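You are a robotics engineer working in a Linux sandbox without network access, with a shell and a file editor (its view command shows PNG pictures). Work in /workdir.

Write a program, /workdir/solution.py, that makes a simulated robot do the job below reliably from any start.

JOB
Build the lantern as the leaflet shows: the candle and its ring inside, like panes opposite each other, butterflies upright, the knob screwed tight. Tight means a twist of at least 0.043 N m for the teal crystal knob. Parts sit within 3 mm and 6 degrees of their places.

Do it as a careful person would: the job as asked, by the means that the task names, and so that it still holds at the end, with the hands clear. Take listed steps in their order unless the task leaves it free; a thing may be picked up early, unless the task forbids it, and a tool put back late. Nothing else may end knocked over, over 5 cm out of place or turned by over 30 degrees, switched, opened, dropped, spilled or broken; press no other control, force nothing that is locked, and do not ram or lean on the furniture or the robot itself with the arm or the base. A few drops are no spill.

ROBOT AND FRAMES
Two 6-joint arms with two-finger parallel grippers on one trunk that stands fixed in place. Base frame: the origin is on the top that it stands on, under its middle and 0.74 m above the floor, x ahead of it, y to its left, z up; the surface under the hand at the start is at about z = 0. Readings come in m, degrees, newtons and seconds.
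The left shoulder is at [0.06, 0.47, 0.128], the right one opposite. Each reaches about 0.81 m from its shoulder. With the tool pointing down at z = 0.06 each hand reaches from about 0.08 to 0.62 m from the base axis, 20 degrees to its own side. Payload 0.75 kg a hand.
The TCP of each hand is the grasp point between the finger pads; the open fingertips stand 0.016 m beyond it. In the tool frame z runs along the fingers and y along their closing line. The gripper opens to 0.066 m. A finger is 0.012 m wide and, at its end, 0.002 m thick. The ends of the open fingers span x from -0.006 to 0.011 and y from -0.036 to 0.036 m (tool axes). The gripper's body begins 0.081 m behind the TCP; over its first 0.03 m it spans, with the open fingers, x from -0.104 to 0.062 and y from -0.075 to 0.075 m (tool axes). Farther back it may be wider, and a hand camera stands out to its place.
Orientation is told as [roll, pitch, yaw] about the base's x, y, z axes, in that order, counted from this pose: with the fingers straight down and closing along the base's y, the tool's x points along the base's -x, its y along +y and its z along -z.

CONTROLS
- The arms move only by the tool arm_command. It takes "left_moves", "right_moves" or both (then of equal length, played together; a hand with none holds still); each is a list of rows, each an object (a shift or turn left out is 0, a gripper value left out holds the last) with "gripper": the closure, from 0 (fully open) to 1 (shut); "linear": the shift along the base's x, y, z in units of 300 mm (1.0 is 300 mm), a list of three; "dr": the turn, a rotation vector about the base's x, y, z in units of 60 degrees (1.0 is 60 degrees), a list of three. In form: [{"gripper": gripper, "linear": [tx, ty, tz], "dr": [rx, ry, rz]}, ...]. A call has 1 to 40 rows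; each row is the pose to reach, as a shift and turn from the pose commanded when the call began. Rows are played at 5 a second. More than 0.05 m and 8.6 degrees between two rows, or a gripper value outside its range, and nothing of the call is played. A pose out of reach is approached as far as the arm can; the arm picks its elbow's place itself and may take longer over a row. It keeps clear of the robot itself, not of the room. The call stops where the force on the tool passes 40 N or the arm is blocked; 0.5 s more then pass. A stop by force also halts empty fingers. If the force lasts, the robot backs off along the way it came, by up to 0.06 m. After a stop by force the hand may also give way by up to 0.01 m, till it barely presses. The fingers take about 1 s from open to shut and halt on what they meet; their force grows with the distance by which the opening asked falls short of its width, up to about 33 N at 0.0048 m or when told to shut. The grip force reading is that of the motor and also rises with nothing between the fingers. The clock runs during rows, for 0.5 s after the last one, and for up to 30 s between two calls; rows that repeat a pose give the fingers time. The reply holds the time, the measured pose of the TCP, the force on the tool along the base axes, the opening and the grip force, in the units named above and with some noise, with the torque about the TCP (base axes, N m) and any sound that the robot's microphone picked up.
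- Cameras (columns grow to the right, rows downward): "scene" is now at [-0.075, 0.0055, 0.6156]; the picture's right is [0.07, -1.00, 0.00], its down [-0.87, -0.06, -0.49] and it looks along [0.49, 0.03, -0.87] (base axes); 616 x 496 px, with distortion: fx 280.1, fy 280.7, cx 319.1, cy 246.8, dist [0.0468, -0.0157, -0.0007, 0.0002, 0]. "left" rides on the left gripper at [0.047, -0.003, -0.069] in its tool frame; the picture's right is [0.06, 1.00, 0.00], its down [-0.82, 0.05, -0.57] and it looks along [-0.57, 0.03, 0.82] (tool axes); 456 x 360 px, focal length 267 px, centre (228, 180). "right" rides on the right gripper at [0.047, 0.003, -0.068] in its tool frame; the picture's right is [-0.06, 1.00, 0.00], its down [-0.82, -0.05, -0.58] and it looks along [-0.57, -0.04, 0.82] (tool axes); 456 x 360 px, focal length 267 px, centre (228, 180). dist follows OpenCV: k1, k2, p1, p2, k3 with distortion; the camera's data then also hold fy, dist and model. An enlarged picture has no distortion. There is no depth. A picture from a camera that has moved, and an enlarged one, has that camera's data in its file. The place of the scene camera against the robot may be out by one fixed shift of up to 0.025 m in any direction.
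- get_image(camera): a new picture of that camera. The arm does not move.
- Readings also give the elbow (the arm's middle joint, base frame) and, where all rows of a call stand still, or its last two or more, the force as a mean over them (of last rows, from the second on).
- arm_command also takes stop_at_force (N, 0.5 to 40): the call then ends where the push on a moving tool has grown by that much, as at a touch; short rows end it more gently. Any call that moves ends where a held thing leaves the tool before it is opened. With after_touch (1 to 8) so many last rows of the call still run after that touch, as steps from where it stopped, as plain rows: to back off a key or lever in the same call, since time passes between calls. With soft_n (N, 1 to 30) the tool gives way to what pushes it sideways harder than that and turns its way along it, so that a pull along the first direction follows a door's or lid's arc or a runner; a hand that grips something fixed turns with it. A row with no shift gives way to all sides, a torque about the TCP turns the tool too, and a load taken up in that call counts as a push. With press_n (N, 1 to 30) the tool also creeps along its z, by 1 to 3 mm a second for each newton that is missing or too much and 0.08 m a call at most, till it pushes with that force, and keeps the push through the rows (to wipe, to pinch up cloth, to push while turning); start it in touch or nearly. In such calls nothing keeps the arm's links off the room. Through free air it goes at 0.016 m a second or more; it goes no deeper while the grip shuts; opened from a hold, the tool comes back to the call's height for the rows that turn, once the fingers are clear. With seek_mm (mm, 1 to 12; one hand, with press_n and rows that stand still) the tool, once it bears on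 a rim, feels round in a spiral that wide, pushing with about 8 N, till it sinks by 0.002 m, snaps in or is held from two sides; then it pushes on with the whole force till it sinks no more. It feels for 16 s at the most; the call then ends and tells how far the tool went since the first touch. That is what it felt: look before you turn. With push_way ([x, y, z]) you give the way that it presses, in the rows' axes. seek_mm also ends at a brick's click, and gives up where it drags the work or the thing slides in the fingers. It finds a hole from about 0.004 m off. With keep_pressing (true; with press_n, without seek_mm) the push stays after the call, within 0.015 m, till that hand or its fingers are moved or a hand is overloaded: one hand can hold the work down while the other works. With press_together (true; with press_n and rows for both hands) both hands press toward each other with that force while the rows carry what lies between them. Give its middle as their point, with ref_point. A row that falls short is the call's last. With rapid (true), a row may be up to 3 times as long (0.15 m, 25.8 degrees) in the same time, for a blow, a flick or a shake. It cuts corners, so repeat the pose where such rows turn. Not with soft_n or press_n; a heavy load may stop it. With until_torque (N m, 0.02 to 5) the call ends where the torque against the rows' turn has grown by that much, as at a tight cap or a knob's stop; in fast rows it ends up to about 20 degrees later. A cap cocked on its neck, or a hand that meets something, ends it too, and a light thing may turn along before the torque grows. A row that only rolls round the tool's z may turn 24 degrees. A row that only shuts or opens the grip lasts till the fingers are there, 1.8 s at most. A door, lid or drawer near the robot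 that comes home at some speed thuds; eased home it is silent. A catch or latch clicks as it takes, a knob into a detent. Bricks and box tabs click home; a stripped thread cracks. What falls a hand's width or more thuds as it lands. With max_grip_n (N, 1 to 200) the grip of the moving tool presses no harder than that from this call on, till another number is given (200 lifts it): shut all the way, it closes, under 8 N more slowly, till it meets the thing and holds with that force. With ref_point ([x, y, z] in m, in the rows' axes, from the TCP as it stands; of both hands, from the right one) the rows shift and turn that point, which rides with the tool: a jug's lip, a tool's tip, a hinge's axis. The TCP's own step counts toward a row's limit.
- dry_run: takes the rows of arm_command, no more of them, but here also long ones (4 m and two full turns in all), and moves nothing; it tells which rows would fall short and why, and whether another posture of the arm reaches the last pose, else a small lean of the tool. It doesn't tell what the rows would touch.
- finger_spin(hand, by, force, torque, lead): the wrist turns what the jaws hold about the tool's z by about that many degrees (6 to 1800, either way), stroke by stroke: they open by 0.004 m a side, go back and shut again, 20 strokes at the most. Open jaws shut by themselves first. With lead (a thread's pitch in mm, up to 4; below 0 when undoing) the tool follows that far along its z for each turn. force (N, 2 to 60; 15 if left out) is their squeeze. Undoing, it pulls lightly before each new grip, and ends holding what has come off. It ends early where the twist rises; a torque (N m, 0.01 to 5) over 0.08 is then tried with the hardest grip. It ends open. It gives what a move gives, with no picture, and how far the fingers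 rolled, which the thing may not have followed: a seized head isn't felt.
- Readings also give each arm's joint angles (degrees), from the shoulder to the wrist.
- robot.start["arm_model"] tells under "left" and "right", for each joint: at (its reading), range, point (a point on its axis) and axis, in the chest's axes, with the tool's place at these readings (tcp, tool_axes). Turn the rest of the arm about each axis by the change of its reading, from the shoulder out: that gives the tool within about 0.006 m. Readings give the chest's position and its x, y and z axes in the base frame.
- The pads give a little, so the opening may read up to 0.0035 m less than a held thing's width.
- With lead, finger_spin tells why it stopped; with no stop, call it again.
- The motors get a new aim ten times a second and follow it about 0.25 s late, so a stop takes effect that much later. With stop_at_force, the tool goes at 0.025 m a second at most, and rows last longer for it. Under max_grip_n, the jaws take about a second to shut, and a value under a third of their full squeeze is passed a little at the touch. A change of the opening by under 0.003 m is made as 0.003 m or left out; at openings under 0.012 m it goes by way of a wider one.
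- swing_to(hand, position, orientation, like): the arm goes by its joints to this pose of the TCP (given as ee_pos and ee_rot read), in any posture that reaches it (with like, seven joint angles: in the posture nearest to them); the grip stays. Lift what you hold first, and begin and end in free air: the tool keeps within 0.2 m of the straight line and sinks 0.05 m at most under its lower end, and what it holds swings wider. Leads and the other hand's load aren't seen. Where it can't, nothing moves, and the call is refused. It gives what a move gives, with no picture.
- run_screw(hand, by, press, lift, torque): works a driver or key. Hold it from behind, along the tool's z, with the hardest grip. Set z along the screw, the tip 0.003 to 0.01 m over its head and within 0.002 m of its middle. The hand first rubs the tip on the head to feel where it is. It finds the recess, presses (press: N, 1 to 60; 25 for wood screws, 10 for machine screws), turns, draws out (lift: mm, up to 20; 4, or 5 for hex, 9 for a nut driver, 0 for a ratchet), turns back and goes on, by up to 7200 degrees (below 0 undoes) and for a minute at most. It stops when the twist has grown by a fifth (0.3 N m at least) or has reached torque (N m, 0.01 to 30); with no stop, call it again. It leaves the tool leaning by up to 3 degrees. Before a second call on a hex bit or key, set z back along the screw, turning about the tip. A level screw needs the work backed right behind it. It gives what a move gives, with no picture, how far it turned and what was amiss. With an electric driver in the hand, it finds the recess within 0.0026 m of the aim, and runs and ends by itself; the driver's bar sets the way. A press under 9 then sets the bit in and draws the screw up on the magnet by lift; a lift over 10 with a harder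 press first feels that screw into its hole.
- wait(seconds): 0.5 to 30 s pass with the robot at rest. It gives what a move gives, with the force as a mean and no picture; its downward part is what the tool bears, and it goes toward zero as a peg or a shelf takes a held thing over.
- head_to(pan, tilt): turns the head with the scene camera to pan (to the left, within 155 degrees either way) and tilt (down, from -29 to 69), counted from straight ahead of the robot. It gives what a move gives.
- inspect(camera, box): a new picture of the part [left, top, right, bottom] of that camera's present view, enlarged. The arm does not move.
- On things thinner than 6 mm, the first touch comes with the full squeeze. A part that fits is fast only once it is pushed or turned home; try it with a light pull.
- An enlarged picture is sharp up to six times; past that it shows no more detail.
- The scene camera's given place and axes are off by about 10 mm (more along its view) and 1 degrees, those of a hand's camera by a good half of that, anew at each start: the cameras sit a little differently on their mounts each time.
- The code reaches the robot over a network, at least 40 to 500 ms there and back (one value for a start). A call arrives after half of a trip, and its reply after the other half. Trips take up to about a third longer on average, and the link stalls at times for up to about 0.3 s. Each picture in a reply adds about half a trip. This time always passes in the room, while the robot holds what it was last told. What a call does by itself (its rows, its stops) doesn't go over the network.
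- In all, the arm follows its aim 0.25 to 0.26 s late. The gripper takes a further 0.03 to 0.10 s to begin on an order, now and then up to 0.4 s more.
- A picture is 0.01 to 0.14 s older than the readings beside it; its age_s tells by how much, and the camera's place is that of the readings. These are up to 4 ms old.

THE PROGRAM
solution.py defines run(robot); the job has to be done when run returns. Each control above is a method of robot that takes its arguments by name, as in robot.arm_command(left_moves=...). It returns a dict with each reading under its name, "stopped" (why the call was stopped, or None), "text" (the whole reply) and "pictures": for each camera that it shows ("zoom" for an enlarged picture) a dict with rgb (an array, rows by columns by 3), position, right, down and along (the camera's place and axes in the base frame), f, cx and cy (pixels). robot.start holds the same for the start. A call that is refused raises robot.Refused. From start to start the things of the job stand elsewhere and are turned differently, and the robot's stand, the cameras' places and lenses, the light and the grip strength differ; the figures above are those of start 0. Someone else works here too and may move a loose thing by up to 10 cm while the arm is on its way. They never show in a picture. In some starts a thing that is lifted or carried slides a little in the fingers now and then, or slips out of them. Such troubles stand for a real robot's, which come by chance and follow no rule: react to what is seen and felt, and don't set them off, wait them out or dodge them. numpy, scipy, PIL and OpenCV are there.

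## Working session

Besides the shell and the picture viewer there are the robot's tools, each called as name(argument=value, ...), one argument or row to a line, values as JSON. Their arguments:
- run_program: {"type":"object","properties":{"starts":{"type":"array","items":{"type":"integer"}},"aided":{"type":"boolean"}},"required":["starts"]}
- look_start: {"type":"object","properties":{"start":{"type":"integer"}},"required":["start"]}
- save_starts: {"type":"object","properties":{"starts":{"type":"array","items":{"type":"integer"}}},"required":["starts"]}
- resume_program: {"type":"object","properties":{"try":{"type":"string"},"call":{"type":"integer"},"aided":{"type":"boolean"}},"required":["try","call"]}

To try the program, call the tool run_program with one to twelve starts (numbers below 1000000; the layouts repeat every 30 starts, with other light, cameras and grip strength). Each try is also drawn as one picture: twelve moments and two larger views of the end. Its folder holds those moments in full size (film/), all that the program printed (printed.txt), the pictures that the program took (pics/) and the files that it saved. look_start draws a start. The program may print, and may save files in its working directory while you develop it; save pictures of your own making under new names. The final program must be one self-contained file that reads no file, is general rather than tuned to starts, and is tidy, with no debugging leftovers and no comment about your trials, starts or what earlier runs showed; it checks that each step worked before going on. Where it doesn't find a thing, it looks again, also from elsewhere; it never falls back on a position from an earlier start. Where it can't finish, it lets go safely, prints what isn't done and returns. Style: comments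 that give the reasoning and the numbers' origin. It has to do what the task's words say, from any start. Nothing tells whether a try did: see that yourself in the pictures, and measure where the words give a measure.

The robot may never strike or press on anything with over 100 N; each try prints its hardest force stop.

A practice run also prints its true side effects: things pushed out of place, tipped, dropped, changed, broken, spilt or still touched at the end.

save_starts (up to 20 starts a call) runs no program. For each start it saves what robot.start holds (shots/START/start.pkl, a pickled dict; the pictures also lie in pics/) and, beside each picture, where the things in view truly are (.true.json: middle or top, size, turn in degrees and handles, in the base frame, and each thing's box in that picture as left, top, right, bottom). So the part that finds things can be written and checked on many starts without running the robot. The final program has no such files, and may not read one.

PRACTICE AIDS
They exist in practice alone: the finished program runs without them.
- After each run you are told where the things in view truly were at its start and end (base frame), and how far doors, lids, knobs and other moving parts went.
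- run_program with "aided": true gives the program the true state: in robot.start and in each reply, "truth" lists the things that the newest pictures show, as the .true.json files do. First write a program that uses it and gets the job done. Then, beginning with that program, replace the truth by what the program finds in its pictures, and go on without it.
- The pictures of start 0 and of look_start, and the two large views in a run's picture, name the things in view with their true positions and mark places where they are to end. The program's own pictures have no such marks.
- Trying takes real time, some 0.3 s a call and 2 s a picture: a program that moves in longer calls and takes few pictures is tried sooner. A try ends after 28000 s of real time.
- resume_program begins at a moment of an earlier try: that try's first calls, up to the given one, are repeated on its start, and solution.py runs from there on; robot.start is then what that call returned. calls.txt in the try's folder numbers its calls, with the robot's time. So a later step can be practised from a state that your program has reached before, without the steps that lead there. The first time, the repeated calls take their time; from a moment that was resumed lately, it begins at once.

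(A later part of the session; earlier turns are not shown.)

```bash
cd /workdir && cat src/h_hands.py src/i_job.py
```

```text
# ------------------------------------------------------------------------------------- handling

# Spreads for fit(), in tool axes: between the pads a part can slide and pivot, but do little else.
IN_FINGERS = np.r_[3 * MM, 1.5 * MM, 3 * MM, 1 * DEG, 5 * DEG, 1.5 * DEG]
# What is left of a camera's error after the calibration.
CAMERA_DOUBT = np.r_[[1.5 * MM] * 3, [0.25 * DEG] * 3]
FINE = 4 * MM  # the step with which an arm strays least, by a third of a millimetre


class Handler(Planner):
    """Picks parts up and puts them in."""

    @staticmethod
    def holds(arm):
        """Shut on nothing, the fingers read under half a millimetre; on a pane, nearly two."""
        return arm.reading('opening') > 0.8 * MM

    # ---- picking up

    def eye_up(self, arm, thing):
        """Brings the pose of a thing just ahead of the hand up to date, by the hand's own camera."""
        shape, middle = self.look_of(thing), shift(*thing.middle)
        view = self.view(arm, around(shape, thing.pose, 15 * MM))
        self.screen(thing, view)
        poses = [middle @ turn(Z, yaw * DEG) @ inverse(middle) @ thing.pose for yaw in range(-20, 21, 2)]
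        shifts = grid(12 * MM, 1.5 * MM)
        moved = best_of(self.refine(shape, guess, view)
                        for guess in peaks(scan(shape, poses, shifts, view, 1 * MM), poses, shifts, 2))
        unmoved = self.refine(shape, thing.pose, view)
        pose, share = moved if moved[1] > unmoved[1] + CLEARLY else unmoved
        if share < 0.8 * SEEN:
            thing.lost, thing.on = True, None
            raise Trouble(f'the {thing.name} is not where it should be')
        self.place(thing, pose)

    def reach_for(self, arm, thing, grasp):
        """Brings the open fingers round a thing, after a last look from the stand-off."""
        def stand_off():
            return arm.eased(thing.pose @ grasp @ shift(z=-STAND_OFF))

        self.make_room(arm, arm.solids(arm.joints_for(thing.pose @ grasp)))
        self.travel(arm, stand_off(), opening_for(thing.shape, 11 * MM))
        for _ in range(3):
            # Posts hide each other and a pane shows only its edge, so their whole rack is gone by.
            self.eye_up(arm, thing.on if thing.on in self.racks else thing)
            if apart(arm.tool, stand_off())[0] < 5 * MM:
                break
            arm.line(stand_off(), 10 * MM)
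        goal = thing.pose @ grasp
        if not arm.line_up(goal, -goal[:3, Z], 1 * MM):
            self.let_go(arm, thing.shape)
            raise Trouble(f'the fingers did not get round the {thing.name}')
        arm.nudge(-goal[:3, Z] * (inverse(goal) @ arm.tool)[Z, 3])

    def close_on(self, arm, shape, force=200):
        """The pads give by up to 3.5 mm, so the opening may read that much less than the width."""
        if not (-5 * MM < arm.grip(0, force) - HANDLING[shape].width < 4 * MM and self.holds(arm)):
            self.let_go(arm, shape)
            raise Trouble(f'the fingers missed the {shape.name}')

    @staticmethod
    def let_go(arm, shape):
        tool, arm.load = arm.tool, None
        arm.grip(max(opening_for(shape, 7 * MM), arm.reading('opening')))
        arm.line(arm.eased(tool @ shift(z=-STAND_OFF)), 10 * MM)

    def pick(self, plan, lift=LIFT):
        arm, thing = plan.arm, plan.thing
        self.tried[arm, thing, plan.tilt] += 1
        thing.pose = plan.source
        self.reach_for(arm, thing, plan.grasp)
        self.close_on(arm, thing.shape)
        arm.load, arm.in_hand, thing.on = thing, inverse(arm.tool) @ thing.pose, None
        arm.line(raised(arm.tool, lift), 8 * MM)

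    # ---- watching

    def register(self, view):
        """Corrects a view's camera so that the lantern is where it is noted; only their relation matters."""
        loads = [solid for arm in self.arms if arm.load for solid in arm.load.shape.at(arm.held)]
        view.hide(self.solids(but=[self.base, *self.riders(self.base)]) + loads)
        seen, share = fit(self.look_of(self.base), self.base.pose, [view], shift(*self.base.middle),
                          CAMERA_DOUBT, 2.5 * MM)
        if share < 0.7 * SEEN or apart(seen, self.base.pose)[0] > 5 * MM:
            self.base.lost = True
            raise Trouble('the lantern is not where it was')
        view.camera = self.base.pose @ inverse(seen) @ view.camera
        view.hide(self.solids())
        return view

    def watch(self, arm, seat, unlike=None):
        """The other hand's view of the load and its seat; from a new side if views are given to differ from."""
        shape, watcher = arm.load.shape, arm.other
        mouth = raised(seat, HANDLING[shape].entry)
        points = np.vstack([around(shape, arm.held, 10 * MM), *(apply(mouth, square(70, z)) for z in (0, -25))])
        if unlike is None:
            return self.register(self.view(watcher, points))
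        foot = shape.solids[0].points
        foot = foot[foot[:, Z] < 1 * MM][::3]
        key_points = np.vstack([apply(raised(mouth, height), foot) for height in (2 * MM, HOVER, HOVER + 20 * MM)])
        way_down = [solid for height in np.arange(0, HANDLING[shape].entry + HOVER, 50 * MM)
                    for solid in arm.solids(arm.joints_for(raised(seat, height) @ inverse(arm.in_hand)))]
        return self.register(self.look_across(watcher, key_points, points, way_down + arm.solids(loaded=True), unlike))

    @staticmethod
    def gauge(arm, views, slide):
        """Measures the load's pose; it may have pivoted between the pads, or slid that far."""
        shape, tool = arm.load.shape, arm.tool
        pads = tool @ shift(z=HANDLING[shape].depth)
        poses = [pads @ turn(Y, pivot * DEG) @ inverse(pads) @ arm.held for pivot in np.arange(-30, 31, 1.5)]
        shifts = grid(slide, 1.5 * MM, tool[:3, X], tool[:3, Z])
        scores = sum(scan(shape, poses, shifts, view, 1 * MM) for view in views)
        moved = best_of(fit(shape, pose, views, pads, IN_FINGERS) for pose in peaks(scores, poses, shifts, 4))
        unmoved = fit(shape, arm.held, views, pads, IN_FINGERS)
        pose, share = moved if moved[1] > unmoved[1] + CLEARLY else unmoved
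        if share < 0.6 * SEEN:
            raise Trouble(f'the {shape.name} cannot be made out in the hand')
        return pose

    def seen_off(self, arm, seat):
        """How far the other hand's camera sees the load over its seat, beside it, and leaning."""
        offset = difference(seat, self.gauge(arm, [self.watch(arm, seat)], 3 * MM))
        return np.array([offset[Z], np.linalg.norm(offset[:2]), np.linalg.norm(offset[3:5])])

    def stands_at(self, part, seat, watcher):
        """Whether a view from the side shows a part at that place in the lantern; up to three are tried."""
        shape, views, carrier = part.shape, [], part.on
        key_points = apply(seat, shape.points[::len(shape.points) // 40])
        # The posts alone meet half of a pane's outline, so more is asked of a part not felt going in.
        needed = SEEN * (0.8 if carrier else 1.2)
        part.pose, part.on, part.lost = seat, self.base, False
        try:
            for arm in (watcher, watcher.other, watcher):
                view = self.register(self.look_across(arm, key_points, around(shape, seat, 35 * MM), (), views))
                self.screen(part, view)
                pose, share = fit(shape, seat, [view], shift(*part.middle), ANYHOW * (0.3, 0.3, 1, 0.3, 0.3, 2))
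                # Sideways the fit is loose, since 3 mm of each end of a pane are hidden in a groove.
                if share > needed and (abs(shape.middle(pose) - part.middle) < (4.5 * MM, 4.5 * MM, 2.5 * MM)).all():
                    carrier = self.base
                    return True
                views.append(view)
                self.send_to_rest(arm)
            carrier = None
            return False
        finally:
            part.on, part.lost = carrier, carrier is None

    # ---- putting in

    @staticmethod
    def height_over(arm, seat):
        return arm.held[Z, 3] - seat[Z, 3]

    def lower(self, arm, seat, height, step=FINE):
        """Lowers the load in steps to a height over its seat, or until it stays behind; returns how high it is.

        The arm is a spring of about 0.6 N a millimetre, so a few millimetres of lag are a light push.
        """
        aim = self.height_over(arm, seat)
        while aim > height and self.height_over(arm, seat) < aim + 3 * MM + step / 3:
            drop, aim = min(step, aim - height), max(aim - step, height)
            if step > FINE:
                arm.line(raised(seat, aim) @ inverse(arm.in_hand), 5 * MM, free=False)
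            else:
                arm.nudge(-drop * UP)
        return self.height_over(arm, seat)

    def enter(self, arm, seat, attempt):
        """Lowers the hovering load into its seat, and tells whether it is home."""
        entry = HANDLING[arm.load.shape].entry
        deep, inside = entry > 20 * MM, max(entry - 14 * MM, -1 * MM)
        # Should the same aim fail twice, the fault is in the aim; so then it is varied.
        aim = shift(*self.chance.normal(0, 0.8 * MM * (attempt > 1), 2)) @ seat
        arm.line(raised(aim, entry + 20 * MM) @ inverse(arm.in_hand), 10 * MM)
        if (not arm.line_up(raised(aim, entry) @ inverse(arm.in_hand), UP, 0.5 * MM, arm.in_hand)
                or self.lower(arm, aim, inside) > inside + 6 * MM):
            return False
        if deep:
            # A pane that catches on a post does not hold the hand back, but pivots by 20 degrees.
            if (self.seen_off(arm, seat) > (entry - 5 * MM, 12 * MM, 8 * DEG)).any():
                return False
            if self.lower(arm, aim, 5 * MM, 15 * MM) < 10 * MM:
                self.lower(arm, aim, -1 * MM)
        if 1.5 * MM < self.height_over(arm, seat) < 10 * MM:
            arm.press(4)
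        if deep:
            # So far down it can only be in place. If it always stops as high, the height was gauged wrongly.
            return self.height_over(arm, seat) < (3 + 1.5 * attempt) * MM
        return (self.height_over(arm, seat) < (3 + 0.5 * attempt) * MM
                and (self.seen_off(arm, seat) < (min(entry / 2, 3 * MM), 4 * MM, 6 * DEG)).all())

    def insert(self, arm, seat):
        """Fits the load to the lantern. Whatever else happens, it is not left half in."""
        part, hover = arm.load, HANDLING[arm.load.shape].entry + HOVER
        # It comes in higher than need be, since it may have slid down on the way.
        self.travel(arm, arm.eased(raised(seat, hover + 15 * MM) @ inverse(arm.in_hand)))
        for attempt in range(6):
            views, home = [], False
            for _ in range(2):
                views.append(self.watch(arm, seat, views))
            arm.in_hand = inverse(arm.tool) @ self.gauge(arm, views, 33 * MM)
            self.travel(arm.other, arm.other.tool_at(views[0].joints))  # back to the better of the two views
            try:
                home = self.enter(arm, seat, attempt)
            finally:
                if not home:
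                    arm.line(raised(arm.tool, hover - self.height_over(arm, seat)), 8 * MM)
            if home:
                part.pose, part.on = seat, self.base
                self.let_go(arm, part.shape)
                if not self.stands_at(part, seat, arm.other):
                    raise Trouble(f'the {part.name} has not stayed in its seat')
                return
        raise Trouble(f'the {part.name} does not go in')

    def set_down(self, arm, pose):
        """Lowers the load, which is over that pose, until it rests."""
        thing = arm.load
        self.lower(arm, pose, -3 * MM, 6 * MM)
        self.place(thing, pose)
        self.let_go(arm, thing.shape)
        self.eye_up(arm, thing)

    def carry_to(self, arm, pose):
        self.travel(arm, raised(pose, LIFT) @ inverse(arm.in_hand))
        arm.line_up(raised(pose, HOVER) @ inverse(arm.in_hand), UP, 1 * MM, arm.in_hand)
        self.set_down(arm, pose)


# -------------------------------------------------------------------------------------- the job

# Where the parts go, in the base's axes and the leaflet's order. The knob first rests on its thread.
SEATS = [(CANDLE, shift(z=20 * MM)), (RING, shift(z=26 * MM)),
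         *((POST, shift(x * MM, y * MM, 7 * MM)) for y in (-44, 44) for x in (44, -44)),
         *((shape, turn(Z, side * DEG) @ shift(0, 44 * MM, 20 * MM))
           for shape, side in ((BUTTERFLY, 0), (BUTTERFLY, 180), (PANE, 270), (PANE, 90))),
         (ROOF, shift(z=126.5 * MM)), (KNOB, shift(z=172.5 * MM))]
THREAD = 6 * MM  # six turns of 1 mm


class Builder(Handler):
    """Puts the lantern together."""

    def __init__(self, robot):
        super().__init__(robot)
        self.goal = None  # the seat of the part in hand, turned to suit the hand, in the base's axes
        self.base_moves = 4  # how often moving the base may still be tried
        self.tight = False

    def open_seats(self):
        fitted = self.riders(self.base)
        return [(shape, seat) for shape, seat in SEATS
                if not any(part.shape is shape and apart(self.base.pose @ seat, part.pose)[0] < 20 * MM
                           for part in fitted)]

    def lay_anew(self, part, target):
        """Lays a part down elsewhere, from where it can be brought to the target."""
        plan, self.goal = self.relay(part, target), None
        if plan is None:
            raise Trouble(f'no arm can bring the {part.name} to its place')
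        self.pick(plan)
        self.carry_to(plan.arm, plan.target)

    def move_base(self):
        """Brings the base to the workplace. Its cup gives the fingers only 5 mm, so it skims over the board."""
        base, self.goal = self.base, None
        self.base_moves -= 1
        for part in (self.candle, self.ring, self.roof, self.knob):
            if not part.lost and gap(BASE.at(WORKPLACE), part.shape.at(part.pose)) < 0:
                self.lay_anew(part, WORKPLACE @ dict(SEATS)[part.shape])
        others = self.solids(but=[self.board, base])
        places = self.free_places(base, WORKPLACE[:3, 3], turn(Z, heading(WORKPLACE)), 22 * MM)
        plans = (plan for place in itertools.islice(places, 0, 60, 6) for plan in self.plans(base, base.pose, place))
        if plan := next(plans, None):
            clear = all(gap(BASE.at(pose), others) > 3 * MM for pose in straight(plan.source, plan.target, 10 * MM))
            self.pick(plan, 6 * MM if clear else LIFT)
            plan.arm.line(raised(plan.target, 6 * MM if clear else LIFT) @ inverse(plan.arm.in_hand), 8 * MM)
            self.set_down(plan.arm, plan.target)
            if apart(base.pose, plan.target)[0] > 15 * MM:
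                raise Trouble('the base has stayed behind')
        self.base_moves = 0

    def fetch(self, shape, seat):
        """Takes up a part for a seat. Where it first has to be laid another way round, only that is done."""
        target = self.base.pose @ seat
        parts = [part for part in self.things if part.shape is shape and part.on is not self.base]
        for part in parts:
            if part.lost:
                # What slips from the fingers over its seat may well drop into it.
                was_near = part.pose is not None and apart(part.pose, target)[0] < 0.16
                if was_near and self.stands_at(part, target, self.arms[1]):
                    return
                self.search(part)
        plans = [plan for part in parts for plan in self.plans(part, part.pose, target)]
        if plans:
            plan = min(plans, key=lambda plan: plan.cost)
            self.goal = inverse(self.base.pose) @ plan.target
            self.pick(plan)
        else:
            self.lay_anew(parts[0], target)

    def screw(self):
        """Turns the knob down in strokes of three quarters of a turn, each with a new grip on its flats."""
        knob, grasp = self.knob, grasp_on(KNOB, 0)
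        arm = min(self.arms, key=lambda arm: apart(arm.shoulder, knob.pose)[0])
        self.send_to_rest(arm.other)
        knob.pose = min(KNOB.twins(knob.pose), key=lambda twin: abs(arm.joints_for(twin @ grasp)[5] + 135 * DEG))
        self.reach_for(arm, knob, grasp)
        stops = 0
        for _ in range(13):
            # Under a grip of 10 N the pads ride over the crystal's corners before the thread could strip.
            self.close_on(arm, KNOB, 10)
            turned = arm.twist(270 * DEG)
            # The stop is the thread's end only if a new grip meets it again at once.
            stops = 0 if turned is None else stops + 1 if turned < 60 * DEG else 1
            if stops == 2:
                break
            arm.grip(opening_for(KNOB, 9 * MM))
            arm.roll(-270 * DEG if turned is None else -45 * DEG * round(turned / (45 * DEG)))
        self.let_go(arm, KNOB)
        on_thread = self.base.pose @ SEATS[-1][1]
        if self.stands_at(knob, raised(on_thread, -THREAD), arm):
            self.tight = stops == 2
        if not self.tight:
            raise Trouble('the knob is not tight yet')

    def advance(self):
        """Takes the next step towards the finished lantern."""
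        for carrier in (self.base, *self.racks):
            if carrier.lost:
                self.search(carrier)
        seats = self.open_seats()
        arm = next((arm for arm in self.arms if arm.load), None)
        if arm and self.goal is None:
            self.carry_to(arm, arm.load.pose)
        elif arm:
            try:
                self.insert(arm, self.base.pose @ self.goal)
            finally:
                # A part that has not gone in is put back and taken anew, unless a rack makes that harder still.
                self.goal = self.goal if self.base.lost or arm.load in self.posts + self.panes else None
        elif self.base_moves:
            self.move_base()
        elif seats:
            self.fetch(*seats[0])
        else:
            self.screw()

    def feel_loads(self):
        """Notes what has slipped from the fingers as lost, somewhere below the hand."""
        for arm in self.arms:
            if arm.load:
                with contextlib.suppress(Trouble):
                    arm.grip(0)
                if not self.holds(arm):
                    arm.load.pose, arm.load.lost, arm.load = arm.held, True, None

    def persist(self, step, done=lambda: True):
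        """Repeats a step until it is done; gives up after eight mishaps with no part gained in between."""
        mishaps = collections.Counter()
        while True:
            try:
                step()
                if done():
                    return
            except Trouble as trouble:
                print(f'Trying again, as {trouble}.')
                self.feel_loads()
                mishaps[len(self.riders(self.base))] += 1
                if max(mishaps.values()) >= 8:
                    raise

    def build(self):
        for arm in self.arms:
            arm.settle()
        for step in (self.calibrate, self.survey):
            self.persist(step)
        self.persist(self.advance, lambda: self.tight)

    def clear_off(self):
        """Puts back what is still in hand and takes both hands away."""
        for arm in sorted(self.arms, key=lambda arm: not arm.load) * 2:
            with contextlib.suppress(Trouble):
                if arm.load:
                    self.carry_to(arm, arm.load.pose)
                self.send_to_rest(arm)


def run(robot):
    builder = Builder(robot)
    try:
        builder.build()
        print('The lantern is built and its knob is tight.')
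    except (Trouble, robot.Refused) as trouble:
        missing = [shape.name for shape, _ in builder.open_seats()]
        print(f'Giving up, as {trouble}. Not fitted: {", ".join(missing) or "nothing"}. The knob is not tight.')
    builder.clear_off()
```

```bash
cd /workdir && cat dev/dbg.py dev/hooks.py dev/vt.py dev/ed.py dev/L mk.sh; ls dev runs; du -sh runs
```

```text
# ======================= development overlay (not part of the final program) =======================
import pickle, time, glob, sys, traceback
np.set_printoptions(precision=2, suppress=True, linewidth=170)
def fe(a,b):
    e=difference(a,b); return '%5.1f %5.1f %5.1f |%5.1f %5.1f %5.1f'%(*(e[:3]/MM),*(e[3:]/DEG))
LOG=open('log.txt','w'); T0=time.time()
def log(*a): print('%4d %5.0f %4.0f'%(PX.n,PX.t,time.time()-T0),*a,file=LOG,flush=True)
class Proxy:
    def __init__(s,robot):
        s.r=robot; s.start=robot.start; s.Refused=robot.Refused; s.n=0; s.t=0; s.truth=robot.start.get('truth'); s.calls=[]
    def __getattr__(s,name):
        if name.startswith('__'): raise AttributeError(name)
        def f(**k):
            s.n+=1; r=getattr(s.r,name)(**k); s.t=r.get('time_s',s.t); s.truth=r.get('truth')
            s.calls.append((s.n,name,k,{a:b for a,b in r.items() if a not in('pictures','text')}))
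            odd=[l for l in r['text'].split('\n') if l and not l.startswith(('left','right','time','chest','head','hardest','stops'))] if name not in ('get_image','inspect') else []
            if odd: log('TEXT',odd)
            return r
        return f
VIEWS=[]
_view=Bench.view
def view(self,arm,points=None):
    v=_view(self,arm,points); v.id=len(VIEWS)
    VIEWS.append(dict(png=cv2.imencode('.png',v.rgb)[1],f=v.f,cx=v.centre[0]+.5,cy=v.centre[1]+.5,T=v.camera,side=arm.side,n=PX.n,truth=PX.truth,
        q=[a.joints for a in self.arms],open=[a.reading('opening') for a in self.arms],err=[a.errors for a in self.arms],mount=[a.mount for a in self.arms],
        things=[(t.name,t.shape.name,t.pose,self.things.index(t.on) if t.on else None,t.lost) for t in self.things],load=[(self.things.index(a.load),a.in_hand) if a.load else None for a in self.arms],
        tag='/'.join(f.name for f in traceback.extract_stack()[-4:-1])))
    return v
Bench.view=view
def save(): pickle.dump(dict(views=VIEWS,calls=PX.calls),open('state.pkl','wb'))
def wrap(cls,name,show,static=False):
    f=getattr(cls,name)
    def g(*a,**k):
        t=time.time(); pre=dict(held=[x.held if x.load else None for x in B.arms])
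        try: r=f(*a,**k)
        except Trouble as e: log(name,'TROUBLE',e); raise
        PRE.update(pre); log(name,show(r,*a,**k),'%.1fs'%(time.time()-t)); return r
    setattr(cls,name,staticmethod(g) if static else g)
PRE={}
def mm(p): return '(%.1f %.1f %.1f)'%tuple(np.array(p)*1e3)
def tru(name,p):
    c=[t for t in PX.truth or [] if t['name'].split()[-1]==name.split()[-1]]
    if not c: return ''
    t=min(c,key=lambda t:np.linalg.norm(t['centre']-p)); return 'TRUE%s t%d'%(mm(t['centre']-p),t['tilt'])
def tilt(T): return angle_between(T[:3,2],(0,0,1))/DEG
wrap(Finder,'confirm',lambda r,s,t,*a:'%s %s v%d'%(t.name,r and mm(t.middle)+' t%.1f '%tilt(t.pose)+tru(t.name,t.middle),len(VIEWS)-1))
wrap(Finder,'adjust',lambda r,s,*a:'n%d med %.2f max %s'%(len(r),np.median(r),np.sort(r)[-3:]))
wrap(Finder,'sort_panes',lambda r,s,*a:(mm(s.board.pose[:3,3]),[p.name[0] for p in s.panes]))
_pick=Handler.pick
def pick(s,r,*a):
    log('== %s %s cost %.2f tilt %d from %s to %s q %s'%(r.thing.name,r.arm.side,r.cost,r.tilt,mm(r.source[:3,3]),mm(r.target[:3,3]),(r.arm.joints_for(r.target@r.grasp)/DEG).astype(int))); _pick(s,r,*a)
    log('picked',fe(r.grasp,inverse(r.arm.in_hand))+' open %.1f'%(r.arm.reading('opening')*1e3))
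Handler.pick=pick
_fit=fit; SH=[]
def fit(*a,**k):
    r=_fit(*a,**k); SH.append(r); del SH[:-40]; return r
def share(p): return '%.2f '%next((s for q,s in SH[::-1] if q is p),-1)
_eye=Handler.eye_up
def eye_up(s,a,t):
    p=t.pose
    try: _eye(s,a,t)
    except Trouble: log('eye_up TROUBLE v%d %.2f'%(len(VIEWS)-1,max(x for _,x in SH[-6:]))); raise
    log('eye_up','v%d '%(len(VIEWS)-1)+share(t.pose)+fe(p,t.pose)+' '+tru(t.name,t.middle))
Handler.eye_up=eye_up
wrap(Handler,'register',lambda r,s,v,*a:'v%d %.2f '%(v.id,SH[-1][1])+fe(s.base.pose,SH[-1][0])+' az %.0f'%(np.arctan2(*(v.eye-s.base.middle)[1::-1])/DEG))
wrap(Handler,'gauge',lambda r,a,v,*x:share(r)+fe(a.held,r)+' '+tru(a.load.name,a.load.shape.middle(r)),True)
wrap(Arm,'line_up',lambda r,a,g,b,w,tip=np.eye(4):'%s '%r+fe(g@tip,a.tool@tip))
wrap(Handler,'lower',lambda r,s,a,seat,h,*x:'%.0f '%(h*1e3)+fe(seat,a.held))
wrap(Arm,'press',lambda r,a,*x:fe(PRE['held'][a.side=='right'],a.held))
wrap(Handler,'seen_off',lambda r,*a:(r/(MM,MM,DEG)).round(1))
wrap(Handler,'stands_at',lambda r,s,p,seat,*a:'%s %s %.2f '%(p.name,r,SH[-1][1])+fe(seat,SH[-1][0]))
wrap(Handler,'enter',lambda r,s,a,*x:'%s %s'%(a.load.name,r))
wrap(Arm,'twist',lambda r,a,*x:(r and int(r/DEG),a.reading('moment')[2],a.reading('opening'),int(a.joints[5]/DEG)))
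_run=run; _init=Builder.__init__; _print=print
def init(s,r):
    global B; B=s; _init(s,r)
Builder.__init__=init
def print(*a,**k):
    if 'file' not in k: log('PRINT',*a,'@','/'.join(f.name for f in traceback.extract_tb(sys.exc_info()[2]) if f.name!='g'))
    _print(*a,**k)
def run(robot):
  global PX
  PX=Proxy(robot)
  try: _run(PX); log('done')
  except Exception: log('FAILED',traceback.format_exc()[-1200:])
  finally: save()
# helpers for looking at fits
import sys,glob,pickle,time
sys.path.insert(0,'/workdir/dev')
from mont import montage
exec(''.join(open(f).read() for f in sorted(glob.glob('/workdir/src/[a-y]_*.py'))))
np.set_printoptions(precision=2,suppress=True,linewidth=170)
def load(n): return pickle.load(open(glob.glob('/workdir/runs/%03d_*'%n)[0]+'/state.pkl','rb'))
def fe(a,b):
    e=difference(a,b); return '%5.1f %5.1f %5.1f |%5.1f %5.1f %5.1f'%(*(e[:3]/MM),*(e[3:]/DEG))
def draw(v,items,crop=True,n=450,hid=True):
    P=[]
    for sh,T,col in items:
        p,_=sh.edges(T,v.eye)
        if hid and v.free is not None: p=p[v.sees(p)]
        P.append((v.project(p)[0],col))
    a=np.vstack([p for p,_ in P]); a=a[((a>0)&(a<v.size)).all(1)]
    if crop and len(a): c=(a.min(0)+a.max(0))/2; w=(a.max(0)-a.min(0)).max()*0.58+4
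    else: c=v.size/2; w=v.size[0]/2
    s=n/2/w; M=np.array([[s,0,n/2-s*c[0]],[0,s,n/2-s*c[1]]])
    im=cv2.warpAffine(np.ascontiguousarray(v.rgb[...,::-1]),M,(n,n),flags=cv2.INTER_CUBIC)
    for p,col in P:
        for u in np.clip(p@M[:,:2].T+M[:,2],-99,2000): cv2.circle(im,(int(u[0]*16),int(u[1]*16)),16,col,-1,cv2.LINE_AA,4)
    return im
RED=(0,0,255);GRN=(0,255,0);BLU=(255,80,0)
def loadr(name): return pickle.load(open(glob.glob('/workdir/runs/'+name)[0]+'/state.pkl','rb'))
SHAPES={s.name:s for s in globals().values() if isinstance(s,Shape)}
TRUE={'lantern base':'base','cream votive candle':'candle','gold candle ring':'ring','lantern post':'post','butterfly pane':'pane','teal pane':'pane','lantern roof':'roof','teal crystal knob':'knob','post rack':'post rack','pane rack':'pane rack','green project board':'board'}
class FakeRobot:
    def __init__(s,i=0): s.start=pickle.load(open('/workdir/shots/%d/start.pkl'%i,'rb'))
_FB=Bench(FakeRobot())
def setarms(b,d,err=True):
    for k,a in enumerate(b.arms):
        if err: a.errors=d['err'][k]
        a.mount=d['mount'][k]; T=a.forward(d['q'][k]); a.commanded=T
        a.readings[a.side+'_ee_pos']=T[:3,3]; a.readings[a.side+'_ee_rot']=Rotation.from_matrix((T@pointing(0,0))[:3,:3]).as_euler('xyz',degrees=True); a.readings[a.side+'_opening']=d['open'][k]
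def mkview(d,b=None,err=True):
    b=b or _FB; setarms(b,d,err)
    a=b.arms[d['side']=='right']; C=a.read_pose()@a.mount
    v=View(dict(rgb=cv2.imdecode(d['png'],1),f=d['f'],cx=d['cx'],cy=d['cy'],position=C[:3,3],right=C[:3,0],down=C[:3,1],along=C[:3,2]),a,[s for a in b.arms for s in a.solids()]); v.d=d
    if err: v.camera=d['T']
    return v
def setcall(b,st,n):
    for c in st['calls'][:n]: b.arms[0].readings.update(c[3])
def truths(st):
    T={}
    for d in st['views']:
        for t in d['truth'] or []: T[t['name'],tuple(t['centre'])]=t
    return list(T.values())
def mkbench(d,cls=None):
    b=(cls or globals().get('Builder',Finder))(FakeRobot()); b.surveyed=True
    for t,r in zip(b.things,d['things']):
        t.shape,t.pose=SHAPES[r[1]],r[2]
        if len(r)>3: t.on=None if r[3] is None else b.things[r[3]]; t.lost=r[4]
    for k,a in enumerate(b.arms):
        a.errors=d['err'][k]; a.mount=d['mount'][k]; T=a.forward(d['q'][k]); a.commanded=T
        a.readings[a.side+'_ee_pos']=T[:3,3]; a.readings[a.side+'_ee_rot']=Rotation.from_matrix((T@pointing(0,0))[:3,:3]).as_euler('xyz',degrees=True); a.readings[a.side+'_opening']=d['open'][k]
        if d['load'][k]: a.load=b.things[d['load'][k][0]]; a.in_hand=d['load'][k][1]
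    return b
_mkb=mkbench
def mkbench(d,cls=None):
    b=_mkb(d,cls)
    if len(d['things'])<len(b.things) and b.board.pose is not None:
        for rack,y,parts in zip(b.racks,(125,-155),(b.posts,b.panes)):
            rack.pose,rack.on,rack.lost=b.board.pose@shift(.05,y*MM,.008),b.board,False
            for p in parts:
                if p.on is b.board: p.on=rack
    return b
def sub(f,*pairs):
    f='/workdir/'+f; s=open(f).read()
    for a,b in zip(pairs[::2],pairs[1::2]):
        assert s.count(a)==1,(f,s.count(a),a)
        s=s.replace(a,b)
    open(f,'w').write(s)
def cut(f,a,b,new):
    f='/workdir/'+f; s=open(f).read(); assert s.count(a)==1,(s.count(a),a); i=s.index(a); j=s.index(b,i+1) if b else len(s)
    open(f,'w').write(s[:i]+new+s[j:])
#!/bin/bash
cut -c1-${W:-135} /workdir/runs/$1/log.txt | sed 's/  */ /g; s/ [0-9.]*s$//; s/-0\.0/0/g; s/\b0\.0\b/0/g' | awk -v a=${2:-0} -v b=${3:-99999} '$1>=a && $1<=b {$2="";$3="";print}' | sed 's/  */ /g'
#!/bin/bash
cd /workdir; cat "$@" > solution.py
dev:
L
basefit0.py
cal0.py
ctl0.py
dbg.py
ed.py
hooks.py
jt.py
lib0.py
lib1.py
lib2.py
lint.py
meas.py
mont.py
plot.py
raw.py
sh.py
sh2.py
sv.py
t_cache.py
t_cases.py
t_gauge.py
t_model.py
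t_plan.py
t_survey.py
vt.py

runs:
002_start1
004_start22
005_start1
006_start1
007_start2
008_start22
009_start22
010_start22
011_start22
012_start22
013_start22
014_start22
015_start22
016_start22
017_start22
018_start22
019_start22
020_start22
021_start22
022_start22
023_start22
024_start22
025_start22
026_start22
027_start0
028_start10
028_start12
028_start13
028_start26
028_start4
028_start5
028_start6
028_start8
029_start35
029_start36
029_start38
029_start40
029_start42
029_start43
029_start48
029_start56
030_start0
030_start10
030_start11
030_start20
030_start7
030_start9
031_start0
031_start1
031_start10
031_start11
031_start12
031_start13
031_start18
031_start20
031_start26
031_start5
031_start7
031_start9
032_start1
033_start1
033_start12
033_start15
033_start16
033_start20
033_start22
033_start23
033_start29
033_start3
033_start4
033_start6
033_start9
034_start1
034_start12
034_start14
034_start16
034_start17
034_start19
034_start2
034_start22
034_start24
034_start4
034_start8
034_start9
035_start24
036_start24
037_start24
1.1G	runs
```

```bash
cd /workdir && cat dev/t_plan.py dev/t_cases.py dev/t_gauge.py dev/sh2.py dev/lint.py; ls runs/034_start*/ | head -60; ls -la runs/03[134]*/state.pkl
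```

```text
exec(open('/workdir/dev/vt.py').read())
import json
def world(i):
    T={}
    for f in glob.glob(f'/workdir/shots/{i}/pics/*.true.json'):
        for t in json.load(open(f))['things']:
            if t['name'] in TRUE: T[TRUE[t['name']]]=t
    b=Builder(FakeRobot(i)); b.surveyed=True
    c=np.array(T['post rack']['centre'])-(.05,.125,0) if 'post rack' in T else np.array(T['pane rack']['centre'])-(.05,-.155,0) if 'pane rack' in T else T['board']['centre']
    b.lay_out(shift(c[0],c[1])); b.place(b.board,b.board.pose)
    for k,p in enumerate(b.panes): p.shape=(BUTTERFLY,PANE)[k//2]
    for t in (b.base,b.candle,b.ring,b.roof,b.knob):
        if t.name not in T: return None
        d=T[t.name]; b.place(t,shift(*d['centre'])@turn(Z,d['yaw']*DEG)@turn(Y,-d['tilt']*DEG*(d['tilt']>10))@shift(z=-t.shape.height/2))
    return b
if __name__=='__main__':
  for i in map(int,sys.argv[1:]):
    b=world(i); t0=time.time()
    if b is None: print(i,'incomplete'); continue
    o=[]
    def note(p): o.append('%s:%s%d/%.1f'%(p.thing.name[:2],p.arm.side[0],p.tilt,p.cost)); p.thing.pose=p.target
    for part in (b.candle,b.ring,b.roof,b.knob):
        if gap(BASE.at(WORKPLACE), part.shape.at(part.pose)) < 0:
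            p=b.relay(part,WORKPLACE@dict(SEATS)[part.shape]); o.append('ASIDE%s'%(p and (p.target[:2,3]*1e3).round())); p and note(p)
    T=next(b.free_places(b.base,WORKPLACE[:3,3],turn(Z,15*DEG),22*MM)); p=b.plans(b.base,b.base.pose,T)[0]; note(p)
    o.append(str((T[:2,3]*1e3).round())); others = b.solids(but=[b.board, b.base])
    o.append('[%d %d]'%(min(gap(BASE.at(pose), others) for pose in straight(p.source, p.target, 10 * MM))*1e3,apart(p.source,p.target)[1]/DEG))
    for sh,seat in SEATS:
        parts=[x for x in b.things if x.shape is sh and x.on is not b.base]; T=b.base.pose@seat
        for k in range(2):
            ps=[p for x in parts for p in b.plans(x,x.pose,T)]
            if ps:
                p=min(ps,key=lambda p:p.cost); note(p); p.thing.on=b.base
                if p.cost<.8 and sh in (POST,PANE,BUTTERFLY): o.pop()
                break
            p=b.relay(parts[0],T)
            if p is None: o.append(sh.name+':NONE'); parts[0].pose=T; parts[0].on=b.base; break
            o.append('RELAY%d'%(p.target[2,2]>.5)); note(p)
    print(i,*o,'%.0fs'%(time.time()-t0),flush=True)
# collects the pairs of views used for gauging
exec(open('/workdir/dev/vt.py').read())
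out=[]
for f in sorted(glob.glob('/workdir/runs/03[134]*/state.pkl')):
    V=pickle.load(open(f,'rb'))['views']
    for i,(a,b) in enumerate(zip(V,V[1:])):
        if all('look_across' in d['tag'] and any(d['load']) for d in (a,b)) and not ('look_across' in V[i-1]['tag'] and any(V[i-1]['load']) and out and out[-1][0]==f[14:-10] and out[-1][1]==i-1):
            out.append((f[14:-10],i,a,b))
print(len(out)); print([t for t in out[5][3]['truth'] if 'post' in t['name']][0])
pickle.dump(out,open('/tmp/cases.pkl','wb'))
# offline check of register + gauge against the truth; usage: t_gauge.py [patchfile] [kinds]
exec(open('/workdir/dev/vt.py').read())
import multiprocessing as mp
if len(sys.argv)>1 and sys.argv[1]!='-': exec(open(sys.argv[1]).read())
C=pickle.load(open('/tmp/cases.pkl','rb'))
def near(tr,name,p):
    c=[t for t in tr or [] if t['name'].split()[-1]==name.split()[-1]]
    return min((np.array(t['centre']) for t in c),key=lambda c:np.linalg.norm(c-p)) if c else None
def one(k):
    run,i,da,db=C[k]; vs=[]
    try:
        for d in (da,db):
            b=mkbench(d); vs.append(b.register(mkview(d,b)))
        arm=next(a for a in b.arms if a.load); sh=arm.load.shape
        pre=arm.held; post=b.gauge(arm,vs,33*MM)
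    except Trouble as e: return None
    tr=(db['truth'] or [])+(da['truth'] or [])
    tl,tb=near(tr,sh.name,sh.middle(post)),near(tr,'base',b.base.middle)
    if tl is None or tb is None or np.linalg.norm(tl-sh.middle(post))>.025: return None
    off=tb-b.base.middle; R=arm.tool[:3,:3]; y=unit(R[:,1]*(1,1,0)); F=np.array([np.cross(y,UP),y,UP])
    az=[np.arctan2(*(v.eye-sh.middle(post))[1::-1])/DEG for v in vs]
    return run,i,sh.name,F@(sh.middle(pre)+off-tl)*1e3,F@(sh.middle(post)+off-tl)*1e3,az,difference(pre,post)[3:]/DEG
kinds=sys.argv[2].split(',') if len(sys.argv)>2 else None
def kind(k):
    d=C[k][3]; return d['things'][next(l for l in d['load'] if l)[0]][1].split()[-1]
seen=set(); K=[]
for k in range(len(C)):
    key=C[k][0],next(l for l in C[k][3]['load'] if l)[0]
    if key not in seen and (not kinds or kind(k) in kinds): K.append(k); seen.add(key)
cv2.setNumThreads(1)
with mp.Pool(2) as p: R=[r for r in p.map(one,K) if r]
pickle.dump(R,open('/tmp/gauge.pkl','wb'))
for n in sorted({r[2].split()[-1] for r in R}):
    rs=[r for r in R if r[2].split()[-1]==n]; a,c=np.array([r[3] for r in rs]),np.array([r[4] for r in rs])
    print('%-6s n%3d pre mean %s mad %s | post mean %s sd %s max %s'%(n,len(rs),np.median(a,0).round(1),(1.48*np.median(abs(a-np.median(a,0)),0)).round(1),c.mean(0).round(1),c.std(0).round(2),abs(c).max(0).round(1)))
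for r in sorted(R,key=lambda r:-np.hypot(*r[4][:2]))[:8]: print(r[0],r[1],r[2],r[3].round(1),r[4].round(1),np.round(r[5]),r[6].round(1))
exec(open('/workdir/dev/vt.py').read())
ims=[]
for a in sys.argv[1:]:
    if '_' in a: st=loadr(a); continue
    d=st['views'][int(a)]; b=mkbench(d); v=mkview(d,b); v.hide(b.solids())
    ims.append(draw(v,[(t.shape,t.pose,RED) for t in b.things[1:] if t.pose is not None and not any(t is a.load for a in b.arms)],crop=False,n=340)[36:-36])
while len(ims)%4: ims.append(ims[0]*0)
cv2.imwrite('/tmp/a.png',np.vstack([np.hstack(ims[i:i+4]) for i in range(0,len(ims),4)]))
import ast,builtins,sys,re
s=open(sys.argv[1] if len(sys.argv)>1 else '/workdir/solution.py').read().split('# ======================= development')[0]; t=ast.parse(s)
defs=set(dir(builtins))
for n in ast.walk(t):
    if isinstance(n,(ast.FunctionDef,ast.ClassDef)): defs.add(n.name)
    elif isinstance(n,ast.Name) and isinstance(n.ctx,ast.Store): defs.add(n.id)
    elif isinstance(n,ast.arg): defs.add(n.arg)
    elif isinstance(n,ast.alias): defs.add(n.asname or n.name)
    elif isinstance(n,ast.ExceptHandler): defs.add(n.name)
print('undefined',{n.id for n in ast.walk(t) if isinstance(n,ast.Name)}-defs)
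print('unused',[d for d in defs-set(dir(builtins)) if d and len(re.findall(r'\b%s\b'%d,s))==1])
print('long',[i+1 for i,l in enumerate(s.split('\n')) if len(l)>120], len(s.split('\n')))
runs/034_start1/:
calls.txt
film.png
log.txt
printed.txt
solution.py

runs/034_start12/:
calls.txt
film.png
log.txt
printed.txt
solution.py

runs/034_start14/:
calls.txt
film.png
log.txt
printed.txt
solution.py
state.pkl

runs/034_start16/:
calls.txt
film.png
log.txt
printed.txt
solution.py
state.pkl

runs/034_start17/:
calls.txt
film.png
log.txt
printed.txt
solution.py
state.pkl

runs/034_start19/:
calls.txt
film.png
log.txt
printed.txt
solution.py

runs/034_start2/:
calls.txt
film.png
log.txt
printed.txt
solution.py
state.pkl

runs/034_start22/:
calls.txt
film.png
log.txt
printed.txt
solution.py
state.pkl
-rw-r--r-- 1 agent agent 32322502 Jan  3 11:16 runs/031_start0/state.pkl
-rw-r--r-- 1 agent agent 34799424 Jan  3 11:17 runs/031_start10/state.pkl
-rw-r--r-- 1 agent agent 31068840 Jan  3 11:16 runs/031_start11/state.pkl
-rw-r--r-- 1 agent agent 13117931 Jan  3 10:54 runs/031_start12/state.pkl
-rw-r--r-- 1 agent agent 26550524 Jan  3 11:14 runs/031_start13/state.pkl
-rw-r--r-- 1 agent agent 31055124 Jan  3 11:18 runs/031_start18/state.pkl
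-rw-r--r-- 1 agent agent 26961129 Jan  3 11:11 runs/031_start20/state.pkl
-rw-r--r-- 1 agent agent 32213445 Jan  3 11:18 runs/031_start26/state.pkl
-rw-r--r-- 1 agent agent 29684364 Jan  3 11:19 runs/031_start5/state.pkl
-rw-r--r-- 1 agent agent 31973856 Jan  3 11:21 runs/031_start7/state.pkl
-rw-r--r-- 1 agent agent 22500375 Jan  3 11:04 runs/031_start9/state.pkl
-rw-r--r-- 1 agent agent 28009222 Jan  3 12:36 runs/033_start15/state.pkl
-rw-r--r-- 1 agent agent 29580551 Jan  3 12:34 runs/033_start16/state.pkl
-rw-r--r-- 1 agent agent 29733424 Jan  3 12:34 runs/033_start20/state.pkl
-rw-r--r-- 1 agent agent 30318878 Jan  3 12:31 runs/033_start22/state.pkl
-rw-r--r-- 1 agent agent 36657800 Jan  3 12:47 runs/033_start23/state.pkl
-rw-r--r-- 1 agent agent 31720404 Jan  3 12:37 runs/033_start29/state.pkl
-rw-r--r-- 1 agent agent 32612428 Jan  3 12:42 runs/033_start3/state.pkl
-rw-r--r-- 1 agent agent 31620359 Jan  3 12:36 runs/033_start6/state.pkl
-rw-r--r-- 1 agent agent 28748984 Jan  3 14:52 runs/034_start14/state.pkl
-rw-r--r-- 1 agent agent 37169479 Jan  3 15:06 runs/034_start16/state.pkl
-rw-r--r-- 1 agent agent 26603966 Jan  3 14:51 runs/034_start17/state.pkl
-rw-r--r-- 1 agent agent 28830848 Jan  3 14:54 runs/034_start2/state.pkl
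-rw-r--r-- 1 agent agent 26053481 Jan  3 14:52 runs/034_start22/state.pkl
-rw-r--r-- 1 agent agent 26382773 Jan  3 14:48 runs/034_start24/state.pkl
-rw-r--r-- 1 agent agent 29362407 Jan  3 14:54 runs/034_start9/state.pkl
```

```bash
cd /workdir && export OMP_NUM_THREADS=1 OPENBLAS_NUM_THREADS=1; (timeout 550 python dev/t_plan.py 0 1 2 3 4 5 6 7 8 9 10 11 12 13 14 > /tmp/p1.txt 2>&1 & timeout 550 python dev/t_plan.py 15 16 17 18 19 20 21 22 23 24 25 26 27 28 29 > /tmp/p2.txt 2>&1; wait); cat /tmp/p1.txt /tmp/p2.txt
```

```text
0 ba:r24/0.5 [265. -40.] [13 77] ca:l24/0.2 ri:r10/0.0 ro:l17/0.1 kn:r55/0.6 3s
1 ba:r10/0.0 [265. -40.] [14 57] ca:l17/0.2 ri:r10/0.0 ro:l17/0.1 RELAY0 kn:r-105/0.7 kn:r45/0.5 28s
2 ba:r10/0.1 [265. -40.] [23 45] ca:l24/0.2 ri:r10/0.0 ro:l17/0.1 kn:r66/1.1 4s
3 ba:r10/0.1 [265. -40.] [30 17] ca:l24/0.2 ri:r-10/0.1 ro:l17/0.1 RELAY0 kn:r-105/0.0 kn:r45/0.5 24s
4 ba:r10/0.1 [265. -40.] [20 3] ca:l-24/0.5 ri:r-10/0.1 ro:l17/0.1 kn:r66/0.6 4s
5 ba:r17/0.1 [265. -40.] [20 57] ca:l24/0.2 ri:r10/0.0 ro:l17/0.1 kn:r45/0.6 4s
6 ba:r17/0.1 [265. -40.] [28 21] ca:l24/0.2 ri:r10/0.0 ro:l17/0.1 kn:r-66/1.0 4s
7 ba:r17/0.2 [265. -40.] [19 81] ca:l24/0.2 ri:r10/0.0 ro:l17/0.1 kn:r55/0.5 3s
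8 ba:r17/0.1 [265. -40.] [18 58] ca:l-24/0.4 ri:r10/0.0 ro:l17/0.1 kn:r66/0.6 3s
9 ba:r17/0.1 [265. -40.] [16 83] ca:l24/0.2 ri:r10/0.0 ro:l17/0.1 kn:r55/0.6 3s
10 ba:r17/0.1 [265. -40.] [30 17] ca:l66/1.2 ri:r10/0.0 ro:l17/0.1 kn:r45/0.4 3s
11 ba:r10/0.0 [265. -40.] [30 14] ca:l24/0.2 ri:r10/0.1 ro:l17/0.1 kn:r45/0.5 4s
12 ba:r10/0.1 [265. -30.] [18 1] RELAY0 ca:l105/0.2 ca:l-35/0.8 ri:r10/0.1 te:r17/1.2 ro:l17/0.1 kn:r66/0.6 57s
13 ba:r17/0.3 [305. -80.] [16 22] ca:r-17/0.1 ri:r10/0.0 ro:l35/0.3 kn:r45/0.6 3s
14 ba:r17/0.1 [265. -40.] [24 20] ca:l24/0.2 ri:r10/0.0 ro:l17/0.1 kn:r66/0.6 4s
15 ba:r10/0.1 [265. -40.] [21 5] ca:l24/0.2 ri:r10/0.0 ro:l17/0.1 RELAY0 kn:r-78/0.1 kn:r55/0.6 26s
16 ASIDE[ 224. -171.] ri:r10/0.1 ba:r17/0.1 [265. -40.] [16 57] ca:l24/0.2 ri:r10/0.0 ro:l17/0.1 kn:r-66/0.7 37s
17 ba:r17/0.1 [265. -40.] [11 81] ca:l24/0.2 ri:r10/0.0 ro:l17/0.1 kn:r66/0.6 4s
18 ba:r10/0.0 [265. -40.] [30 16] ca:l-24/0.4 ri:r10/0.0 ro:l17/0.1 kn:r45/0.5 4s
19 ba:r17/0.1 [265. -40.] [22 10] ca:l24/0.2 ri:r-24/0.4 ro:l17/0.1 kn:r-66/0.8 4s
20 ba:r17/0.2 [265. -40.] [22 19] ca:l24/0.2 ri:r10/0.0 ro:l17/0.1 kn:r45/0.4 3s
21 ba:r17/0.1 [265. -40.] [20 4] ca:l24/0.2 ri:r10/0.0 ro:l17/0.1 RELAY0 kn:r-78/0.1 kn:r55/0.6 27s
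22 ASIDE[ 209. -163.] ri:r17/0.2 ba:r17/0.1 [265. -40.] [28 14] ca:l24/0.2 ri:r10/0.0 ro:l17/0.1 kn:r66/1.0 40s
23 ba:r17/0.1 [265. -40.] [26 19] ca:l24/0.2 ri:r10/0.0 ro:l17/0.1 RELAY0 kn:r90/0.0 kn:r66/0.6 27s
24 ba:r10/0.1 [265. -40.] [30 17] ca:l24/0.2 ri:r10/0.0 ro:l17/0.1 kn:r-66/0.7 4s
25 ba:r10/0.1 [265. -40.] [16 77] ca:l17/0.2 ri:r10/0.0 ro:l17/0.1 kn:r45/0.5 3s
26 ba:r17/0.1 [265. -40.] [22 35] ca:l17/0.2 ri:r10/0.0 ro:l17/0.1 RELAY0 kn:r90/0.0 kn:r45/0.4 29s
27 ba:r10/0.1 [265. -40.] [18 2] ca:l17/0.2 ri:r10/0.0 ro:l17/0.1 RELAY0 kn:r-105/0.1 kn:r45/0.5 25s
28 ba:r10/0.1 [265. -50.] [23 7] ca:l24/0.2 ri:r10/0.0 ro:l24/0.1 kn:r55/0.5 3s
29 ba:r10/0.1 [265. -40.] [4 109] ca:l24/0.2 ri:r10/0.0 ro:l17/0.1 RELAY0 kn:r90/0.0 kn:r45/0.5 25s
```

```bash
cd /workdir && export OMP_NUM_THREADS=1 OPENBLAS_NUM_THREADS=1; for r in runs/034_*; do echo -n "$(basename $r): "; grep -B1 "enter .* pane True" $r/log.txt | grep -v "enter\|^--" | awk '{printf "%s:%s ", substr($4,1,1), ($4=="lower")?$8:$7}'; echo; done; python dev/t_cases.py; time python dev/t_gauge.py - pane,post
```

```text
034_start1: l:0.7 l:0.7 l:0.7 l:1.2 
034_start12: l:0.9 l:0.9 
034_start14: p:-0.0 p:-1.2 l:0.8 l:0.7 
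034_start16: l:0.9 l:1.0 l:1.1 l:0.6 
034_start17: l:0.4 l:0.4 p:-0.1 l:1.5 
034_start19: l:0.6 l:0.7 l:0.5 p:-0.6 
034_start2: l:1.1 l:1.1 l:0.4 l:1.2 
034_start22: l:1.5 l:1.2 l:0.9 l:1.3 
034_start24: p:-0.0 l:1.4 l:0.7 l:1.1 
034_start4: p:-0.0 l:1.0 l:1.1 p:-0.4 
034_start8: l:1.3 l:0.7 
034_start9: l:0.8 l:1.3 l:0.9 l:1.1 
373
{'name': 'lantern post', 'centre': [0.259, -0.091, 0.079], 'size': [0.016, 0.016, 0.129], 'yaw': -75.0, 'tilt': 0, 'foot_top_z': [0.015, 0.144]}
pane   n 97 pre mean [ 0.  -0.4  0.7] mad [1.5 0.8 1. ] | post mean [-0.2 -0.4  1.4] sd [0.72 0.81 0.41] max [2.2 2.8 2.5]
post   n100 pre mean [ 0.  -0.2  0.7] mad [0.5 0.9 0.7] | post mean [ 0.1 -0.   0.7] sd [0.68 0.6  0.5 ] max [1.7 1.5 2.2]
034_start16 102 teal pane [ 0.4 -0.3 14.6] [ 0.7 -2.8  0.1] [ 93. 113.] [-1.9  3.3 -2.2]
034_start2 86 teal pane [ 1.8 -1.8  1.8] [ 1.2 -2.4  1.3] [ 94. 135.] [ 0.2 -1.1  0.5]
034_start17 85 teal pane [0.3 0.5 1.1] [ 2.2 -0.1  1.6] [ 49. 128.] [0.  0.1 0.5]
031_start11 93 teal pane [18.4 -1.5  2. ] [ 0.4 -2.1  1.8] [130.  69.] [ 0.9 -2.4 -1.3]
034_start2 73 butterfly pane [-1.1  0.2 -0.2] [-1.2  1.5  1.3] [48. 50.] [-0.6  0.7  0.4]
033_start16 92 teal pane [0.8 0.1 3. ] [1.7 0.9 2.3] [143.  64.] [-0.5 -0.5  0.6]
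033_start20 88 teal pane [ 0.1 -1.7  1.1] [-0.6 -1.7  1.6] [133.  53.] [ 0.  -0.   0.4]
033_start3 93 teal pane [ 1.1 -1.4  0.9] [-0.4 -1.8  1.2] [93. 53.] [ 0.3 -0.6  0.1]
real	0m45.030s
user	1m27.521s
sys	0m1.105s
```

```bash
cd /workdir && grep -n "== teal" runs/034_start19/log.txt | cut -c1-100; n=$(grep "== teal" runs/034_start19/log.txt | tail -1 | awk '{print $1}'); dev/L 034_start19 $n $((n+75))
```

```text
156: 471   916 1135 == teal pane right cost 0.24 tilt 10 from (292.4 -188.5 15.0) to (253.3 1.3 27.2
173: 515   997 1251 == teal pane right cost 0.00 tilt 0 from (339.8 -188.3 16.5) to (275.9 -83.7 27.
515 register v91 0.66 0.7 -0.2 0.2 | -0.1 0.1 0.1 az 96
515 stands_at teal pane True 0.76 2.9 -0.5 0 | -0.2 0.1 0
515 == teal pane right cost 0.00 tilt 0 from (339.8 -188.3 16.5) to (275.9 -83.7 27.1) q [61 18 86 -1 74 48]
517 eye_up v92 0.74 -0.9 -2.1 -0.4 | 0 -0.6 -0.2 TRUE(4.4 -0.5 0.3) t0
519 line_up True 0.2 0 3.2 | -0.1 0 -0.3
522 picked 0.2 -0.4 -0.3 | 0 0.1 -0.2 open 1.8
525 register v93 0.67 0.4 0.4 0.7 | -0.1 0.2 -0.1 az 90
527 register v94 0.71 0.4 1.5 0.6 | -0.1 0.2 -0.1 az 115
527 gauge 0.75 0.9 -2.3 -3.4 | -0.2 -0.4 1.8 TRUE(3.9 0.5 0.2) t0
537 line_up True 0.4 0.7 4.5 | 0.2 -0.1 0
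542 lower 93 0.8 0.5 88.7 | -0.1 0 -0.1
543 register v95 0.56 0.1 1.2 1.7 | -0.1 0.4 0.3 az 89
543 gauge 0.90 -0.1 -1.6 -1.5 | -0.1 -0.2 -0.6 TRUE(4.4 1.7 1.8) t0
543 seen_off [87.1 1.3 0.2]
549 lower 5 0.5 0.6 6.2 | 0.1 0 0
551 lower -1 -0.1 2.5 3.4 | 0.6 -0.1 0
552 press 0.3 0.3 -0.3 | 0.2 -0.2 0.1
552 enter teal pane False
555 register v96 0.65 0.2 1.2 0.9 | 0.1 0.2 0.1 az 90
557 register v97 0.69 0.9 1.6 0.9 | 0 0 0.2 az 114
557 gauge 0.72 0.4 -1.0 -1.0 | -0.6 0 0.3 TRUE(3.9 0.4 0.9) t1
561 line_up True -0.1 0.2 1.7 | 0.1 0.1 -0.1
565 lower 93 0.4 0.2 92.3 | -0.1 0.2 -0.2
566 register v98 0.62 -0.4 2.7 1.4 | -0.1 0.2 0.1 az 90
566 gauge 0.89 0.4 -2.4 -0.6 | -0.1 0 -0.3 TRUE(4.1 2.8 1.3) t1
566 seen_off [91.6 2.3 0.2]
572 lower 5 0.5 0.8 8.6 | 0.1 -0.1 -0.1
575 lower -1 0.5 2.1 3.2 | 0.5 -0.3 -0.2
576 press 0.1 0.4 -0.6 | 0.3 -0.1 -0.1
576 enter teal pane True
581 register TROUBLE the lantern is not where it was
581 stands_at TROUBLE the lantern is not where it was
581 PRINT Trying again, as the lantern is not where it was. @ persist/advance/insert/stands_at/register
589 confirm base False v102
```

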